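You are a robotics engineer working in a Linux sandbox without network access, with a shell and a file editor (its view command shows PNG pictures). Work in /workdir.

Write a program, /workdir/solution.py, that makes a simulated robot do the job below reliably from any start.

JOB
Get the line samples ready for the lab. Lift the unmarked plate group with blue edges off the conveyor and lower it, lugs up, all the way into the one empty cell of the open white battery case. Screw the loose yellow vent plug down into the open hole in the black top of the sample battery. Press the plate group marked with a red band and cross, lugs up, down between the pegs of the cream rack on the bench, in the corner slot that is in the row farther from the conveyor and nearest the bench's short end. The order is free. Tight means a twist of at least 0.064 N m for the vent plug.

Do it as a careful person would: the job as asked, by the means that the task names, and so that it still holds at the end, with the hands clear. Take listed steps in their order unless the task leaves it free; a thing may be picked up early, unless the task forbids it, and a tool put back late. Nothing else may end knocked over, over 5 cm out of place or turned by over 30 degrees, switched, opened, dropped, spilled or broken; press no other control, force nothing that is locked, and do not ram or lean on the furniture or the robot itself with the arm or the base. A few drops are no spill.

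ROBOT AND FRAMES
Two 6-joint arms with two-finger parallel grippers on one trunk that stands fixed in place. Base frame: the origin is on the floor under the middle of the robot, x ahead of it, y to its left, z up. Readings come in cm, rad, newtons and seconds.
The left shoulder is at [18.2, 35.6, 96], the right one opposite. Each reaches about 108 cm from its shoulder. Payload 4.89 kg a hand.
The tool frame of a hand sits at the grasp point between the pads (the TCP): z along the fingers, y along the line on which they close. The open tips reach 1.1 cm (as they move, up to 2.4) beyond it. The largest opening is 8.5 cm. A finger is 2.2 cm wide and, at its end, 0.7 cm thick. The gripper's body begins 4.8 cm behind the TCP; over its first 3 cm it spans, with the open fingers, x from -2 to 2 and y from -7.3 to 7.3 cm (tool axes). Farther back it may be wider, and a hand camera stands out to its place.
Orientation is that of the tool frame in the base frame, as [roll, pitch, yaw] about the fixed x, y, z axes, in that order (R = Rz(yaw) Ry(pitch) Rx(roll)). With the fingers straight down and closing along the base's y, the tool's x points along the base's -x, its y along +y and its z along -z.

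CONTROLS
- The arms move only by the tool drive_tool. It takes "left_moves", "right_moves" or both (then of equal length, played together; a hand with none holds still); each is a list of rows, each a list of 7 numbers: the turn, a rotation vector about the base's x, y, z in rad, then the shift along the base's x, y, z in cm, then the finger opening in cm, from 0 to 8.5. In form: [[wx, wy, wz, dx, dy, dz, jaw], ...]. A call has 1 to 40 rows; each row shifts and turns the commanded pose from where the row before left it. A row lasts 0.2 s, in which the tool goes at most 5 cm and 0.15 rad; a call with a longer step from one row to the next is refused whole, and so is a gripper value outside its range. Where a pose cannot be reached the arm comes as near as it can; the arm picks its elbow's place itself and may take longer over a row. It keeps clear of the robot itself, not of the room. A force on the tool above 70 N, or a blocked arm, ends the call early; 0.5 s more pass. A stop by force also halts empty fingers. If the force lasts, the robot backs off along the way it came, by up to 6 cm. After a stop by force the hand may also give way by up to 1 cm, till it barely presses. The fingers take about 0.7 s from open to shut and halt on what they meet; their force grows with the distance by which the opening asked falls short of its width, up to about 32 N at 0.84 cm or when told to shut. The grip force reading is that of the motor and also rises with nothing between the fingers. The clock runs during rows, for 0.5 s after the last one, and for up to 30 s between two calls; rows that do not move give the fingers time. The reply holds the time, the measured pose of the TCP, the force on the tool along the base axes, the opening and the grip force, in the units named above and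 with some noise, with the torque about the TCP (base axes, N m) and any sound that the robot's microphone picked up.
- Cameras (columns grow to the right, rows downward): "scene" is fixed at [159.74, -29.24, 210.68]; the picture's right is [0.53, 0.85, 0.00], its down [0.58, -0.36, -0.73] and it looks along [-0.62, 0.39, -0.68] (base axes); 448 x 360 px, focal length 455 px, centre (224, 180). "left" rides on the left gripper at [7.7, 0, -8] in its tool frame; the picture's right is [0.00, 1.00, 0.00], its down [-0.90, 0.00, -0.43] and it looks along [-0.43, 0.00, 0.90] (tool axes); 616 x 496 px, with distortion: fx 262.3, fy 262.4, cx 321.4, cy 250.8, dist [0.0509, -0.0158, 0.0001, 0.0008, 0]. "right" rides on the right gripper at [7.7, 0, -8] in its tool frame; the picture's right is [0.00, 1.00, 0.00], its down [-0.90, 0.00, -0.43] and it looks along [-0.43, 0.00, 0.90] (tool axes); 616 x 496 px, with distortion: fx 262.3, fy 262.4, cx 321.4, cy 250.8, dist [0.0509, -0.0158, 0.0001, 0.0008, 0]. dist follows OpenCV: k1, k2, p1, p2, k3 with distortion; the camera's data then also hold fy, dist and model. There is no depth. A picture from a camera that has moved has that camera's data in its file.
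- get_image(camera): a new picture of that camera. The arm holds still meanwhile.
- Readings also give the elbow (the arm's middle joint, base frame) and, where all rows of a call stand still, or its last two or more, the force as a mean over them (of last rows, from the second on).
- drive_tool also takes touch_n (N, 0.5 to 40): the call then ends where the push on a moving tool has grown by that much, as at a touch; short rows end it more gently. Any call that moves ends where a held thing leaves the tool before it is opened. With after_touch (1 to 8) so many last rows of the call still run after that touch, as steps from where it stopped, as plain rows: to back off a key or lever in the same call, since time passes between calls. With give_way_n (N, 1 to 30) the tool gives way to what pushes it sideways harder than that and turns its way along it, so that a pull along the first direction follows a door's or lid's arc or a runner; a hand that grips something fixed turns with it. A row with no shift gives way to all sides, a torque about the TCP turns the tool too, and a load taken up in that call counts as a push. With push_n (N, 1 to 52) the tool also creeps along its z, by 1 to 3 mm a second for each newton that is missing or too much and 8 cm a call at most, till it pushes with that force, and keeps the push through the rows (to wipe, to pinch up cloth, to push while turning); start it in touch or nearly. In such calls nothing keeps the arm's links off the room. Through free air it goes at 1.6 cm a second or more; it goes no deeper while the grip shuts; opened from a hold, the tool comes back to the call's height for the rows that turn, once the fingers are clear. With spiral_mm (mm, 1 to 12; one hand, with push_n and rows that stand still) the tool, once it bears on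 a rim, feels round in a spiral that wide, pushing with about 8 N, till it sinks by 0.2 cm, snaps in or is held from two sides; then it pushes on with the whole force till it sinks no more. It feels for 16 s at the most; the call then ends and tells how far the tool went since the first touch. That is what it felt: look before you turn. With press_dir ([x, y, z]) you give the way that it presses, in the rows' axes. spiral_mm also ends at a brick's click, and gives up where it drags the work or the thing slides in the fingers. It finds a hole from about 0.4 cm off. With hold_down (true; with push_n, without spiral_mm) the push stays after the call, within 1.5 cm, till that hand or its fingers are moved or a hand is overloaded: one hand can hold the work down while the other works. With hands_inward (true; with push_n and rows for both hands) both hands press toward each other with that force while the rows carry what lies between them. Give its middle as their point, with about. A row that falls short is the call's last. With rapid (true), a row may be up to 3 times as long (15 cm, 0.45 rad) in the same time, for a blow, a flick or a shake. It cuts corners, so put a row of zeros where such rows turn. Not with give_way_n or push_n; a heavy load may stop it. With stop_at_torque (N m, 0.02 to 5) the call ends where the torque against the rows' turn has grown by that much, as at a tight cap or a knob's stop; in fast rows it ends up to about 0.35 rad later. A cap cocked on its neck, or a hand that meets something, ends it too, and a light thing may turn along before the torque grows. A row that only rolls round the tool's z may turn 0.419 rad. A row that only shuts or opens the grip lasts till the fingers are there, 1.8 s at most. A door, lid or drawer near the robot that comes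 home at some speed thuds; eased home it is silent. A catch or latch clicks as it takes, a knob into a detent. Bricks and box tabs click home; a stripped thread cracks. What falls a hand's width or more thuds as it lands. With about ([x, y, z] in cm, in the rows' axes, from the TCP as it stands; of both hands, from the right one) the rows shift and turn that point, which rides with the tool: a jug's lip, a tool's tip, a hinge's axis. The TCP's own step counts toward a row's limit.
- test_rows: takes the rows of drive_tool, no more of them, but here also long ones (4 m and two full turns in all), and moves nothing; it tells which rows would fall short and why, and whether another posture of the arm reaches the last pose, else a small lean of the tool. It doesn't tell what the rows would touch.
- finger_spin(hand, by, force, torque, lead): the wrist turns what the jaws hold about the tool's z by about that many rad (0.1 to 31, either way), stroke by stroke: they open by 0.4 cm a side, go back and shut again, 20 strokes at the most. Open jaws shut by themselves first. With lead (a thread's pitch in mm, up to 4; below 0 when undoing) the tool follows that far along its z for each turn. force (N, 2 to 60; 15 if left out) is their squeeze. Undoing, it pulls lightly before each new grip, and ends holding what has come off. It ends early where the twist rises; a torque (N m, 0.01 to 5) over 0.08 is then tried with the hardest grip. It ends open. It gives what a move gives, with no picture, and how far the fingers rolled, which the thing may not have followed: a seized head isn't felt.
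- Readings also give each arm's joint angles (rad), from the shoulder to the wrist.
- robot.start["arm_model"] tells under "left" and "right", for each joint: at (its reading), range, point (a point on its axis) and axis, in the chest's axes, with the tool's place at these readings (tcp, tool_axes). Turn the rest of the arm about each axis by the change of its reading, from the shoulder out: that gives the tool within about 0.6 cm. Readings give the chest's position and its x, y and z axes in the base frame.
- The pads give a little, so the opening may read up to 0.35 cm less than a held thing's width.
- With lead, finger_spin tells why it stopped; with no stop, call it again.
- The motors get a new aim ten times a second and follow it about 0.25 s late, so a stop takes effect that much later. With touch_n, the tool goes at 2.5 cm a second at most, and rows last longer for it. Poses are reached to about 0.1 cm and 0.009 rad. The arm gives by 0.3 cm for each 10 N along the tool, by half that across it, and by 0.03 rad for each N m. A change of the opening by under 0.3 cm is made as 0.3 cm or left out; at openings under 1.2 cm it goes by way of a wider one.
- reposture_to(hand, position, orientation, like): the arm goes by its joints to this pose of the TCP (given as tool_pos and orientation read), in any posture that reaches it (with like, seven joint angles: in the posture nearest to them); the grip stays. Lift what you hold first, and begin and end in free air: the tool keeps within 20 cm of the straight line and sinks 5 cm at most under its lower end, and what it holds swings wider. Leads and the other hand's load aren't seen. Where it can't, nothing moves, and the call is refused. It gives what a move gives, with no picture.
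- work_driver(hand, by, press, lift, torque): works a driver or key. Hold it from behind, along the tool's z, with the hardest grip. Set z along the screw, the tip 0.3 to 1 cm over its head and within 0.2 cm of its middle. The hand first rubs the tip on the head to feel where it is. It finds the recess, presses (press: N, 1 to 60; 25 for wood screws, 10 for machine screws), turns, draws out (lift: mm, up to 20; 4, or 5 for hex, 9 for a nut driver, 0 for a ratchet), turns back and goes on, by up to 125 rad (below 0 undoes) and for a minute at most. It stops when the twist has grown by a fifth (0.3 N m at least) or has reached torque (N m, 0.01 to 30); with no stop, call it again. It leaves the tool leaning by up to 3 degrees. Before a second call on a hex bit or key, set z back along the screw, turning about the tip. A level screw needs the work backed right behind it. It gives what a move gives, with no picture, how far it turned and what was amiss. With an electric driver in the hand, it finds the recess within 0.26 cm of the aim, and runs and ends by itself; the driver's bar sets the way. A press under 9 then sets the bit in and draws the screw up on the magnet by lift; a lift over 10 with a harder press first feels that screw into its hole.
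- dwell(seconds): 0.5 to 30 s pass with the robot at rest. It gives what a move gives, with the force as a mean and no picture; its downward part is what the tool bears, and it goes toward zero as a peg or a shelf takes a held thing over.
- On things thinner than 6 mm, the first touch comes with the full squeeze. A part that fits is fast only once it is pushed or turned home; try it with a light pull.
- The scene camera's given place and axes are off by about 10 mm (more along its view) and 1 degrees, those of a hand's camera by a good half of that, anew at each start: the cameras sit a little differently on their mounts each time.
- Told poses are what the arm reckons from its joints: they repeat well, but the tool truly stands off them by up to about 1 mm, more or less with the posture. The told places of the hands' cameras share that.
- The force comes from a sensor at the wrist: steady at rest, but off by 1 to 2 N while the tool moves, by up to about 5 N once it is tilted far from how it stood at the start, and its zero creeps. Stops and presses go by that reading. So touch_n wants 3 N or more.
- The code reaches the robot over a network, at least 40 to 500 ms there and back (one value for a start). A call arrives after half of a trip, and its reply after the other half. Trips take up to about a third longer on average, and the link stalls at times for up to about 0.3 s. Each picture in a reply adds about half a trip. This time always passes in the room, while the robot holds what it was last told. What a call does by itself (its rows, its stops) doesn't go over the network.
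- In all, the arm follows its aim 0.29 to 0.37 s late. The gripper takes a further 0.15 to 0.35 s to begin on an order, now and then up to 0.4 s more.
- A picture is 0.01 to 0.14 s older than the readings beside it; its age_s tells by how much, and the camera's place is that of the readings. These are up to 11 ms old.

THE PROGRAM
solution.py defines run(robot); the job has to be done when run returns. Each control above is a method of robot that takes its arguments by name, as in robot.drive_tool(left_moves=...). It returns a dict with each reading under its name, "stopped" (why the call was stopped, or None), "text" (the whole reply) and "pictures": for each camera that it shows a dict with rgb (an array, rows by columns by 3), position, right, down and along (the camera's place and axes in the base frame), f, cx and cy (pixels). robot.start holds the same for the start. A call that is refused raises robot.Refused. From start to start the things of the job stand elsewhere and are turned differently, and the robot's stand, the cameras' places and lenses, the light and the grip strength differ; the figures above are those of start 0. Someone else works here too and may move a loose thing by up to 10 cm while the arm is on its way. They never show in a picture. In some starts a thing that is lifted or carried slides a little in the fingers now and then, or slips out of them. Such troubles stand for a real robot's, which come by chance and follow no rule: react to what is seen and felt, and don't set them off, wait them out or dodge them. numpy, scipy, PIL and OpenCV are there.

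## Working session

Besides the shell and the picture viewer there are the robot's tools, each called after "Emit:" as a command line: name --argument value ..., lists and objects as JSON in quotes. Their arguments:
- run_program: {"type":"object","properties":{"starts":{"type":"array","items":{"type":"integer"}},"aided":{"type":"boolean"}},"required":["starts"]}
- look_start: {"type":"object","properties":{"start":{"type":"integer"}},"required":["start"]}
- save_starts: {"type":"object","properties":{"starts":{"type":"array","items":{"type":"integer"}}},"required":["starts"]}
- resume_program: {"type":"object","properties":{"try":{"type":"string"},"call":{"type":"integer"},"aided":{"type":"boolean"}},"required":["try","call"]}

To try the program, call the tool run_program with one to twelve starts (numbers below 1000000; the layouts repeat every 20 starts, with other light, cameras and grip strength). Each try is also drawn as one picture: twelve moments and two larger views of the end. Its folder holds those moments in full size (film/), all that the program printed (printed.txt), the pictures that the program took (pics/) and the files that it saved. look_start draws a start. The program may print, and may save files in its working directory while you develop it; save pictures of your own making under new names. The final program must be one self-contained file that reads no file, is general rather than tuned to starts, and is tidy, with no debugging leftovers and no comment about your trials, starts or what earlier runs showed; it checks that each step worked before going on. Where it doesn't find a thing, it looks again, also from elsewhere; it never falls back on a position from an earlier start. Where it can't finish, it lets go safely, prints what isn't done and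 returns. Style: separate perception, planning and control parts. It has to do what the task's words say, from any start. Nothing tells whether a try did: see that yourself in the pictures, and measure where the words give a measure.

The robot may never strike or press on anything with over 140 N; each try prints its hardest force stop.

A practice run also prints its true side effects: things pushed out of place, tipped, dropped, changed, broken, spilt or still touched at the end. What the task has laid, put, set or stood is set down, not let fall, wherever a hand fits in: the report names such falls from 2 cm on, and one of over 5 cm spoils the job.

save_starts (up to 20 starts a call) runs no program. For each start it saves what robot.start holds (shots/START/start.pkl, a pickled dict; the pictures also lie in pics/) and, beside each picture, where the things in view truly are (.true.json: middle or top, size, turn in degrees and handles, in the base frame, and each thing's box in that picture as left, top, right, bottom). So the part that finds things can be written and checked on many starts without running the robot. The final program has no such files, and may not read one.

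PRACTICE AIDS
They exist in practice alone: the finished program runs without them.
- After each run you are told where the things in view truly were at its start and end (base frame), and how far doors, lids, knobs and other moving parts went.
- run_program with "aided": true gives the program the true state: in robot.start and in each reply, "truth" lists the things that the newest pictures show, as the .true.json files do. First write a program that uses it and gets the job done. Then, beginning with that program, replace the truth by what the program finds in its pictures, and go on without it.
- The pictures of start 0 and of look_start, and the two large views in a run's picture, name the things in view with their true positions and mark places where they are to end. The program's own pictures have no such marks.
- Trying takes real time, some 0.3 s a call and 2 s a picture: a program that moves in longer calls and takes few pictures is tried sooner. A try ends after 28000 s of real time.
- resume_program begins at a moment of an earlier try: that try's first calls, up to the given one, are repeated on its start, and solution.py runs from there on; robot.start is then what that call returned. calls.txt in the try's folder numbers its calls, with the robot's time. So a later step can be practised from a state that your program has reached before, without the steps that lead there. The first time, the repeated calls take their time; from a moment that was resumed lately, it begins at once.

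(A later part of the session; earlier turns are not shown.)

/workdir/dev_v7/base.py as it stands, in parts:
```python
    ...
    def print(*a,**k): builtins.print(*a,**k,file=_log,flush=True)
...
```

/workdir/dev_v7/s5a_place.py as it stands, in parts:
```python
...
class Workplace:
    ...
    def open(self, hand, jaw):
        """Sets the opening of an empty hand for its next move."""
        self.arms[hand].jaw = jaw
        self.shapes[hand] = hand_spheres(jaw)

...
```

```bash
cd /workdir; cat dev/s2c_things.py; python -m pyflakes --version; which pylint flake8 vulture ruff pycodestyle
```

```text
# ======================================================================================================
# Perception: the things of the job
# ======================================================================================================

CELL_X = (np.arange(CELLS) - (CELLS - 1) / 2) * PITCH
VENT_Y = 2.27
SLOTS = [(x, y) for x in (-10.25, 10.25) for y in (-11.25, -3.75, 3.75, 11.25)]
END, SIDE = np.eye(3)[:2]


def pegs_of(slot):
    """The pegs round a slot of the rack, as (x, y, length, width)."""
    x, y = slot
    return [(x + a, y + b, 1.4, 0.6) for a in (-3.5, 3.5) for b in (-2.45, 2.45)] + [(x + a, y, 0.6, 2.2) for a in (-6.5, 6.5)]


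def upright(first, second):
    return first[2] == second[2] == 0


def upper(first, second):
    return first[2] + second[2] > 0


def upper_without(face):
    return lambda first, second: upper(first, second) and not (first + second) @ face


def rim_edges(normal, offsets, half):
    """The tops of thin white walls: lines when seen from above, steps at their far side when seen at a slant."""
    out, up = cosd(30) * normal, sind(30) * UP
    walls = [(x * normal + CASE[2] * UP - half, x * normal + CASE[2] * UP + half) for x in offsets]
    return [edges('light', [(a, b, normal, out + up, out - up) for a, b in walls], line_width=0.9),
            edges('light', [(a + 0.14 * k * normal, b + 0.14 * k * normal, -k * normal - UP, UP, k * out + up)
                            for a, b in walls for k in (-1, 1)])]


PEGS = [peg for slot in SLOTS for peg in pegs_of(slot)]
SEPARATORS = mirrored([((5.85, 1.55, 0.5), (5.85, 1.55, 13), -END - SIDE, END, SIDE),
                       ((5.85, 1.55, 0.5), (5.85, 1.55, 13), -END - SIDE, 0.7 * (END + SIDE), END),
                       ((5.5, 1.6, 0.5), (5.5, 1.6, 12), END - SIDE, END, -SIDE),
                       ((5.9, 0, 0.4), (5.9, 1.5, 0.4), UP, END, -UP),
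                       ((5.8, 0, 13.6), (5.8, 1.5, 13.6), -UP, END, UP),
                       ((0, 1.5, 13.6), (3.4, 1.5, 13.6), -UP - SIDE, UP, SIDE),
                       ((0, 1.5, 13.6), (3.4, 1.5, 13.6), -UP - SIDE, SIDE, UP),
                       ((0, 1.8, 12.8), (5.2, 1.8, 12.8), UP - SIDE, SIDE, -SIDE)])
SEAMS = [((5.85 * x, y, 1), (5.85 * x, y, 12.8), SIDE, x * END, -x * END) for x in (-1, 1) for y in 0.68 * np.arange(-2, 3)]
PLATES = box_outline((-5.35, -1.9, 0), (5.35, 1.9, 12.3), lambda a, b: (a[1] or b[1]) and not upper(a, b))
CROSSES = mirrored([((-4, 1.85, 1.95), (4, 1.85, 10.05), UP, SIDE, -SIDE)])
BLUE_GROUP_MODEL = [edges('violet', SEPARATORS, 0.4), edges('violet', SEAMS, 1.0, 0.34)]
RED_GROUP_MODEL = [edges('violet', SEPARATORS, 0.8), edges('dark', PLATES, 0.8), edges('red', CROSSES, 1.0, 0.9),
                   edges('red', painted(rectangle(2.5, 3.5, GROUP[2])), 0.2)]
CASE_MODEL = rim_edges(END, np.r_[CELL_X - PITCH / 2, CELL_X[-1] + PITCH / 2] * 1.005, 6.1 * SIDE)
CASE_MODEL += rim_edges(SIDE, (-6.3, 6.3), 13.5 * END)
RACK_MODEL = [edges('dark', [side for x, y, a, b in pegs_of(slot) for side in box_outline(
    (x - a / 2, y - b / 2, RACK_PLATE + 0.2), (x + a / 2, y + b / 2, RACK_PLATE + 3.6), upright)], 1.6) for slot in SLOTS]
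PLUG_MODEL = [edges('yellow', cylinder_outline(0, 0, PLUG_RADIUS, PLUG_HEIGHT - 0.15))]
BATTERY_MODEL = [edges('dark', box_outline((-14.1, -6.8, 15.6), (14.1, 6.8, 17.3), upper_without(face)), 1.0) for face in (END, SIDE)]
BATTERY_MODEL += [edges('yellow', [s for x in CELL_X for s in cylinder_outline(x, VENT_Y, PLUG_RADIUS, PLUG_HEIGHT, BATTERY[2])])]


def search_red_group(ground, level):
    band = [(0, 0, 2.3, 3.2, 1.0), (-3, 0, 2, 3, -0.5), (3, 0, 2, 3, -0.5)]
    body = [(-3, 0, 3, 3, 0.5), (3, 0, 3, 3, 0.5), (0, -3.2, 10, 1.5, -0.5), (0, 3.2, 10, 1.5, -0.5)]
    top = level + GROUP[2]
    return ground.search([(ground.evidence('red', top), band), (ground.evidence('violet', top), body)], range(0, 180, 10))


def search_blue_group(ground, level):
    body = [(0, 0, 11.5, 3, 1.0), (0, -3.2, 11, 2, -0.4), (0, 3.2, 11, 2, -0.4), (-8, 0, 3, 3, -0.2), (8, 0, 3, 3, -0.2)]
    top = level + GROUP[2]
    return ground.search([(ground.evidence('violet', top - 0.3), body), (ground.evidence('red', top), [(0, 0, 3, 3, -2.0)])],
                         range(0, 180, 10), count=4)


def search_case(ground, level):
    lines = [(x, 0, 0.5, 12.5, 0.1) for x in np.r_[CELL_X - PITCH / 2, CELL_X[-1] + PITCH / 2]]
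    lines += [(0, y, 27, 0.5, 0.2) for y in (-6.3, 6.3)] + [(0, y, 27, 0.6, -0.2) for y in (-7.1, -5.5, 5.5, 7.1)]
    lines += [(x, 0, 0.6, 13, -0.15) for x in (-14.4, 14.4)]
    return ground.search([(ground.evidence('light lines', level + CASE[2]), lines)], range(0, 180, 3))


def search_rack(ground, level):
    pegs = [(x, y, a + 0.3, b + 0.3, 1 / len(PEGS)) for x, y, a, b in PEGS] + [(0, 0, *RACK[:2], -1.0)]
    return ground.search([(ground.evidence('dark spots', level + 1.5, level + 3), pegs)], range(0, 180, 3))


def search_plug(ground, level):
    disc = [(0, 0, 2, 2, 1.0)] + [(x, y, 1.5, 1.5, -0.25) for x, y in ((3, 0), (-3, 0), (0, 3), (0, -3))]
    return ground.search([(ground.evidence('yellow', level + PLUG_HEIGHT / 2), disc)], [0])


def search_battery(ground, level):
    row = [(x, VENT_Y, 2, 2, 0.2) for x in CELL_X]
    lid = [(0, -2.5, 19, 5, 0.4), (0, 5.2, 26, 2, 0.2), (-13, 0, 1.6, 5, 0.2), (13, 0, 1.6, 5, 0.2),
           (0, 8.5, 26, 2, -0.2), (0, -8.5, 26, 2, -0.2), (-16, 0, 3, 12, -0.2), (16, 0, 3, 12, -0.2)]
    top = level + BATTERY[2]
    return ground.search([(ground.evidence('yellow', top + 1.0), row), (ground.evidence('black', top), lid)], range(0, 360, 4))


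@dataclass(frozen=True, eq=False)
class Kind:
    """What is known about a thing before it is seen."""
    name: str
    size: tuple
    level: float            # the height that it stands at unless it has been carried
    search: object
    model: list
    least_score: float
    least_part: float = 0.0
    turn_span: float = 6.0
    lean_span: float = 0.0

    @property
    def least_samples(self):
        """With fewer visible edge points than this, a picture says nothing about the thing."""
        return 6 * max(self.size) ** 0.7

    def fit(self, views, box, screens, span=1.3):
        lean, rise = (0, 0) if box.foot[2] == self.level else (self.lean_span, 1)
        spans = np.array([1.3, 1.3, rise, lean, lean, self.turn_span]) * span / 1.3
        return fit_edges(views, self.model, box.foot, box.axes, spans, screens)

    def convincing(self, fit, leniency=1.0):
        return fit.samples >= 20 and fit.score >= self.least_score and fit.weakest * leniency >= self.least_part

    def refit(self, views, box, screens):
        """The thing's exact place if it still stands at about `box`, else None."""
        fit = self.fit(views, box, screens)
        return fit.box(self.size) if self.convincing(fit, 2.5) and np.linalg.norm(fit.point - box.foot) < 1.8 else None

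    def best(self, rated_fits):
        found = [(rating * (fit.score + fit.weakest), fit) for rating, fit in rated_fits if self.convincing(fit)]
        return max(found, key=lambda pair: pair[0])[1].box(self.size) if found else None

    def find(self, views, screens):
        """The thing's place anywhere on its usual level, or None."""
        return self.best((strength, self.fit(views, Box(at_height(point, self.level), heading, self.size), screens))
                         for strength, point, heading in self.search(Ground(views), self.level))


WITH_LUGS = GROUP + LUG_HEIGHT * UP
RED_GROUP = Kind('red-marked plate group', WITH_LUGS, BENCH_Z, search_red_group, RED_GROUP_MODEL, 0.45, lean_span=7)
BLUE_GROUP = Kind('blue-edged plate group', WITH_LUGS, BELT_Z, search_blue_group, BLUE_GROUP_MODEL, 0.55, lean_span=7)
OPEN_CASE = Kind('open case', CASE, BENCH_Z, search_case, CASE_MODEL, 0.52)
PEG_RACK = Kind('rack', RACK, BENCH_Z, search_rack, RACK_MODEL, 0.36, 0.17)
LOOSE_PLUG = Kind('loose vent plug', (2.7, 2.7, PLUG_HEIGHT), BENCH_Z, search_plug, PLUG_MODEL, 0.68, turn_span=0)
SAMPLE_BATTERY = Kind('sample battery', BATTERY + 2.3 * UP, BENCH_Z, search_battery, BATTERY_MODEL, 0.35, 0.2)


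@dataclass
class Hold:
    """How a thing sits in a hand: its foot and axes in the tool frame."""
    point: np.ndarray
    axes: np.ndarray

    @classmethod
    def of(cls, point, axes, tcp, tool_axes):
        return cls((point - tcp) @ tool_axes, tool_axes.T @ axes)

    def seen_from(self, tcp, tool_axes):
        return tcp + tool_axes @ self.point, tool_axes @ self.axes

    def pose_for(self, hand, box):
        """The tool pose at which the thing stands upright as `box`."""
        axes = turn(box.heading) @ self.axes.T
        return unwound(hand, Pose.of(box.foot - axes @ self.point, axes, 0.0))


def cell_texture(views, case, x):
    """How strongly the top of a cell is striped by plates."""
    points = np.array([[case.point(x + a, y, 13.6) for a in np.arange(-1.5, 1.5, 0.1)] for y in np.arange(-3, 3.1, 0.5)])
    stripes = []
    for view in views:
        sight = view.place - points
        at_rim = (points + sight * (CASE[2] - 13.6) / sight[..., 2:] - case.foot) @ turn(case.heading)
        pixels = view.project(points)
        seen = view.sees(pixels) & (np.abs(at_rim[..., :2] - [x, 0]) < [1.8, 5.8]).all(-1) & (np.linalg.norm(sight, axis=-1) < 40)
        light = sample(view.layer('light'), pixels)
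        stripes += list(np.abs(light[:, :-6] + light[:, 6:] - 2 * light[:, 3:-3])[seen[:, :-6] & seen[:, 6:]])
    return np.mean(stripes) if len(stripes) > 30 else np.inf


def empty_cells(views, case):
    """The places along the case of the cells that show no plates."""
    texture = np.array([cell_texture(views, case, x) for x in CELL_X])
    if not np.isfinite(texture).all():
        raise Trouble('the pictures do not show all cells of the case')
    return list(CELL_X[texture < 0.32 * np.median(texture)])


def open_vents(views, battery):
    """The places along the battery of the vents that show dark, and from no side a yellow plug."""
    def most(layer, x):
        pixels = [view.project(battery.point(x, VENT_Y, BATTERY[2] + 1.2)) for view in views]
        return max(sample(view.layer(layer), pixel) * view.sees(pixel) for view, pixel in zip(views, pixels))

    return [x for x in CELL_X if most('black', x) > 0.4 > most('yellow', x)]


def rack_slot(rack, conveyor):
    """The corner slot in the row farther from the conveyor, at the end of the bench where the robot stands."""
    x = max((-10.25, 10.25), key=lambda x: abs((rack.point(x) - conveyor.foot) @ direction(conveyor.heading)))
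    y = min((-11.25, 11.25), key=lambda y: np.linalg.norm(rack.point(x, y)[:2]))
    return Box(rack.point(x, y, RACK_PLATE), rack.heading, WITH_LUGS)

python3.13: No module named pyflakes
which: no pylint in (/usr/local/sbin:/usr/local/bin:/usr/sbin:/usr/bin:/sbin:/bin)
which: no flake8 in (/usr/local/sbin:/usr/local/bin:/usr/sbin:/usr/bin:/sbin:/bin)
which: no vulture in (/usr/local/sbin:/usr/local/bin:/usr/sbin:/usr/bin:/sbin:/bin)
which: no ruff in (/usr/local/sbin:/usr/local/bin:/usr/sbin:/usr/bin:/sbin:/bin)
which: no pycodestyle in (/usr/local/sbin:/usr/local/bin:/usr/sbin:/usr/bin:/sbin:/bin)
```

```bash
cd /workdir; cat > dev/lint.py <<'E'
import ast,re,sys,collections
src=open(sys.argv[1]).read(); t=ast.parse(src)
uses=collections.Counter()
for n in ast.walk(t):
    if isinstance(n,ast.Name) and isinstance(n.ctx,ast.Load): uses[n.id]+=1
    if isinstance(n,ast.Attribute) and isinstance(n.ctx,ast.Load): uses[n.attr]+=1
for n in ast.walk(t):
    if isinstance(n,(ast.FunctionDef,ast.ClassDef)) and not uses[n.name] and not n.name.startswith('__'): print('unused def',n.name)
    if isinstance(n,ast.alias) and not uses[n.asname or n.name]: print('unused import',n.name)
    if isinstance(n,ast.Name) and isinstance(n.ctx,ast.Store) and not uses[n.id] and n.id!='_': print('unused name',n.id,n.lineno)
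    if isinstance(n,ast.Attribute) and isinstance(n.ctx,ast.Store) and not uses[n.attr]: print('unused attr',n.attr,n.lineno)
    if isinstance(n,ast.FunctionDef):
        L={m.id for m in ast.walk(n) if isinstance(m,ast.Name) and isinstance(m.ctx,ast.Load)}
        S={m.id for m in ast.walk(n) if isinstance(m,ast.Name) and isinstance(m.ctx,ast.Store)}|{a.arg for a in n.args.args}
        if S-L-{'_','self'}: print('unused local',n.name,S-L-{'_','self'})
import builtins
defined=set(dir(builtins))|{n.name for n in ast.walk(t) if isinstance(n,(ast.FunctionDef,ast.ClassDef,ast.ExceptHandler))}|{n.asname or n.name for n in ast.walk(t) if isinstance(n,ast.alias)}|{n.id for n in ast.walk(t) if isinstance(n,ast.Name) and isinstance(n.ctx,ast.Store)}|{n.arg for n in ast.walk(t) if isinstance(n,ast.arg)}
print('undefined',{n.id for n in ast.walk(t) if isinstance(n,ast.Name)}-defined)
L=src.split('\n'); print(len(L),'lines; over 120:',sum(len(l)>120 for l in L),'over 130:',sum(len(l)>130 for l in L),'max',max(map(len,L)))
E
cat dev/s[1-5]*.py > /tmp/f.py; python dev/lint.py /tmp/f.py; grep -n "spiral\|finest" /tmp/f.py; head -c 1500 dev/x1.py; echo ...; head -c 1200 dev/x2.py; awk 'length>120 {print FILENAME":"FNR": "$0}' dev/s[1-5]*.py | cut -c5-
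```

```text
unused local screw {'stroke'}
undefined set()
2014 lines; over 120: 44 over 130: 12 max 140
477:def fit_edges(views, model, point, axes, spans, screens=(), finest=0.04):
495:        if spans[:3].max() < 4 * finest:
1347:            if stopped and 'spiral_mm' not in options:

def run(robot):
    r=dict(robot.start); print(list(r))
    r.update(robot.dwell(seconds=0.5)); a=Arm(robot,'right',r); a.jaw=4.7; P=a.pose; print(P)
    for k,(step,n) in enumerate(((1.0,6),(1.0,6),(0.5,6),(0.3,4),(1.0,10))):
        t=a.move([P.shifted(-3*UP)],step,touch_n=n); print(step,n,t,a.pose.point,r['stopped'])
        if k==0:
            for c in('scene','right'): robot.get_image(camera=c)
        a.move([P],1.0)
...

def run(robot):
    r=dict(robot.start); a=Arm(robot,'right',r); a.jaw=7.0; P=a.pose
    DEEP,FWD=1.7,0.9
    G=P.shifted(-(8+DEEP)*UP+FWD*direction(P.heading))
    t=a.move([G],1.0,touch_n=6); print('touch',t,a.pose.point)
    a.grip(0)
    def show():
        x=robot.get_image(camera='right')
        print([(t['centre'],t['tilt'],'depth %.2f'%(t['centre'][2]+5.7-a.pose.point[2])) for t in x['truth'] if t['name'].startswith('red-')],a.gap)
    try:
        a.move([G.shifted(10*UP)],1.0); show()
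        a.move([G.shifted(10*UP-10*direction(135))],2.5); show()
        a.move([G.shifted(10*UP)],2.5); show()
    except Trouble as e: print(e); show()
s2a_cam.py:79:     'yellow': lambda r, g, b: np.clip(3.6 * (np.minimum(1.1 * r, g) - b - 1.2 * np.maximum(r - g, 0)) / (r + 0.1) - 0.25, 0, 1),
s2a_cam.py:137:         pairs = [pair for pair in itertools.starmap(matches, itertools.combinations(views, 2)) if pair and len(pair[2]) > 5]
s2c_things.py:14:     return [(x + a, y + b, 1.4, 0.6) for a in (-3.5, 3.5) for b in (-2.45, 2.45)] + [(x + a, y, 0.6, 2.2) for a in (-6.5, 6.5)]
s2c_things.py:47: SEAMS = [((5.85 * x, y, 1), (5.85 * x, y, 12.8), SIDE, x * END, -x * END) for x in (-1, 1) for y in 0.68 * np.arange(-2, 3)]
s2c_things.py:56:     (x - a / 2, y - b / 2, RACK_PLATE + 0.2), (x + a / 2, y + b / 2, RACK_PLATE + 3.6), upright)], 1.6) for slot in SLOTS]
s2c_things.py:58: BATTERY_MODEL = [edges('dark', box_outline((-14.1, -6.8, 15.6), (14.1, 6.8, 17.3), upper_without(face)), 1.0) for face in (END, SIDE)]
s2c_things.py:59: BATTERY_MODEL += [edges('yellow', [s for x in CELL_X for s in cylinder_outline(x, VENT_Y, PLUG_RADIUS, PLUG_HEIGHT, BATTERY[2])])]
s2c_things.py:66:     return ground.search([(ground.evidence('red', top), band), (ground.evidence('violet', top), body)], range(0, 180, 10))
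s2c_things.py:70:     body = [(0, 0, 11.5, 3, 1.0), (0, -3.2, 11, 2, -0.4), (0, 3.2, 11, 2, -0.4), (-8, 0, 3, 3, -0.2), (8, 0, 3, 3, -0.2)]
s2c_things.py:72:     return ground.search([(ground.evidence('violet', top - 0.3), body), (ground.evidence('red', top), [(0, 0, 3, 3, -2.0)])],
s2c_things.py:98:     return ground.search([(ground.evidence('yellow', top + 1.0), row), (ground.evidence('black', top), lid)], range(0, 360, 4))
s2c_things.py:172:     points = np.array([[case.point(x + a, y, 13.6) for a in np.arange(-1.5, 1.5, 0.1)] for y in np.arange(-3, 3.1, 0.5)])
s2c_things.py:178:         seen = view.sees(pixels) & (np.abs(at_rim[..., :2] - [x, 0]) < [1.8, 5.8]).all(-1) & (np.linalg.norm(sight, axis=-1) < 40)
s2d_fallen.py:33:     """Poses (middles, axes) that `rate` likes, the best first: random ones at the given middles, bettered step by step."""
s2d_fallen.py:48:     marks = [(space.evidence(layer), np.vstack([part.points[::3] for part in kind.model if part.layer == layer]) - kind.size[2] / 2 * UP)
s2d_fallen.py:64:             if all(np.linalg.norm(box.foot - known.foot) > 2.5 or abs(box.axes[:, 0] @ known.axes[:, 0]) < 0.95 for known in boxes):
s2d_fallen.py:72:         rated += [(1.0, fit(box, [6, 6, 6])), (1.1, fit(Box.around(box.middle, righting.as_matrix() @ box.axes, kind.size), 6 * upright))]
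s2d_fallen.py:79:         seen = [(view, view.project(point)) for view in views if outward @ (view.place - point) > 0.2 * np.linalg.norm(view.place - point)]
s2d_fallen.py:84:     foot, top = (np.mean(shine(plug.middle + side * axis * PLUG_HEIGHT / 2, side * axis) or 0.5 * np.mean(wall)) for side in (-1, 1))
s2d_fallen.py:91:     boxes = [(Box.around(peak, axes, kind.size), swing) for peak in space.peaks(space.evidence('yellow'), 6) for axes, swing in attitudes]
s2d_fallen.py:92:     plug = kind.best((1.0, fit_edges(space.views, kind.model, box.foot, box.axes, [1.2, 1.2, 1.2, swing, 0, 0], space.screens))
s3_plan.py:60:     for a, b, radius, count in ((13.8 * side, elbow + 13.8 * side, 5.2, 10), (elbow + 2 * side, elbow + 15 * side, 5.7, 4),
s3_plan.py:61:                                 (elbow + 0.7 * side, end + 0.7 * side, 4.0, 12), (end - 3 * side, end + 13 * side, 4.2, 6),
s3b_grips.py:53:     """A grip on the faces of a plate group. The TCP is `ahead` of its middle and `depth` below the top of its plates."""
s3b_grips.py:72:     point = foot + (reach * cosd(tilt) + 1.1 * sind(tilt) + 0.2) * UP - max(0, reach * sind(tilt) - 0.6) * direction(heading)
s3b_grips.py:87:                for tilt, ahead, depth in ((20, 0.3, 2.3), (15, 0.0, 2.3), (8, 0.0, 2.3), (20, -0.3, 1.3), (15, -0.2, 1.3),
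s3b_grips.py:113:         for (thing, *at_source), (target, *at_target) in itertools.product(sources, usable(grip, targets, 10) if sources else []):
s3b_grips.py:142:         grip = Grip(Pose(np.array([-short, 0, GROUP[2] - 0.9]), conveyor.heading + skew - group.heading, tilt), GROUP[1], WIDE)
s3b_grips.py:170:         slack, clearance = assess(hand, [path[0].shifted(4 * UP), *path, path[-1].shifted(4 * UP)], hand_spheres(LUG_OPEN), obstacles)
s3b_grips.py:192:         boxes = [group.shifted(side * d * direction(group.heading) + 0.3 * UP * (0 < d < way)) for d in np.arange(0, way + 1, 1.5)]
s3b_grips.py:201:     edges = [(side * direction(bearing(group.axes[:, k])), GROUP[k] / 2) for k in (0, 2) for side in (1, -1) if abs(group.axes[2, k]) < 0.2]
s3b_grips.py:224:         targets = [Box.around(box.foot + middle, pitched(heading, lean), box.size) for box in places for heading in range(0, 360, 30)]
s3b_grips.py:257:     parts += [Box(battery.point(x, VENT_Y, BATTERY[2]), 0, LOOSE_PLUG.size, PLUG_RADIUS) for x in CELL_X if x != open_vent]
s3b_grips.py:280:         stroke = max((list(h for h, _ in run) for ok, run in itertools.groupby(zip(headings, free), lambda p: p[1]) if ok),
s3b_grips.py:291:             options.append((merit, PlugPlan(Move(plug.facing(headings[best]), plug_grip(tilt)), middle + half, middle - half)))
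s5a_place.py:40:         points = np.unique([a + share * (b - a) for a, b in itertools.combinations(feet, 2) for share in (0, 0.25, 0.5, 0.75, 1)], axis=0)
s5a_place.py:56:         way = route(hand, arm.pose, unwound(hand, goal), self.shapes[hand], self.obstacles(hand, load), load is not None)
s5a_place.py:137:         self.note(kind, find_fallen(kind, Space(views, self.solids(kind, PEG_RACK, LOOSE_PLUG), foot[:2] - 26, foot[:2] + 26)))
s5b_job.py:74:         boxes = [Box(point, heading, self.kind.size) for point in self.place.open_places(self.kind) for heading in headings]
s5b_job.py:150:         """Sets the group down in a good place. Where its faces cannot be gripped, it is first moved by a lug or pushed."""
s5b_job.py:180:         return max((fit_edges(views, self.held_model, foot - slide * UP, axes, [1.2, 0.2, 0.8, 0, 7, 0]) for slide in range(4)),
s5b_job.py:203:     title, kind, held_model = 'press the red-marked plate group into the rack', RED_GROUP, RED_GROUP_MODEL + BLUE_GROUP_MODEL
s5b_job.py:259:     title, hand, kind, held_model = 'lower the blue-edged plate group into the case', 'left', BLUE_GROUP, BLUE_GROUP_MODEL
s5b_job.py:336:         heading, tilt = plan_lug_grip('right', group, cell.foot[2], 3.5, place.obstacles('right', OPEN_CASE, BLUE_GROUP))
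```

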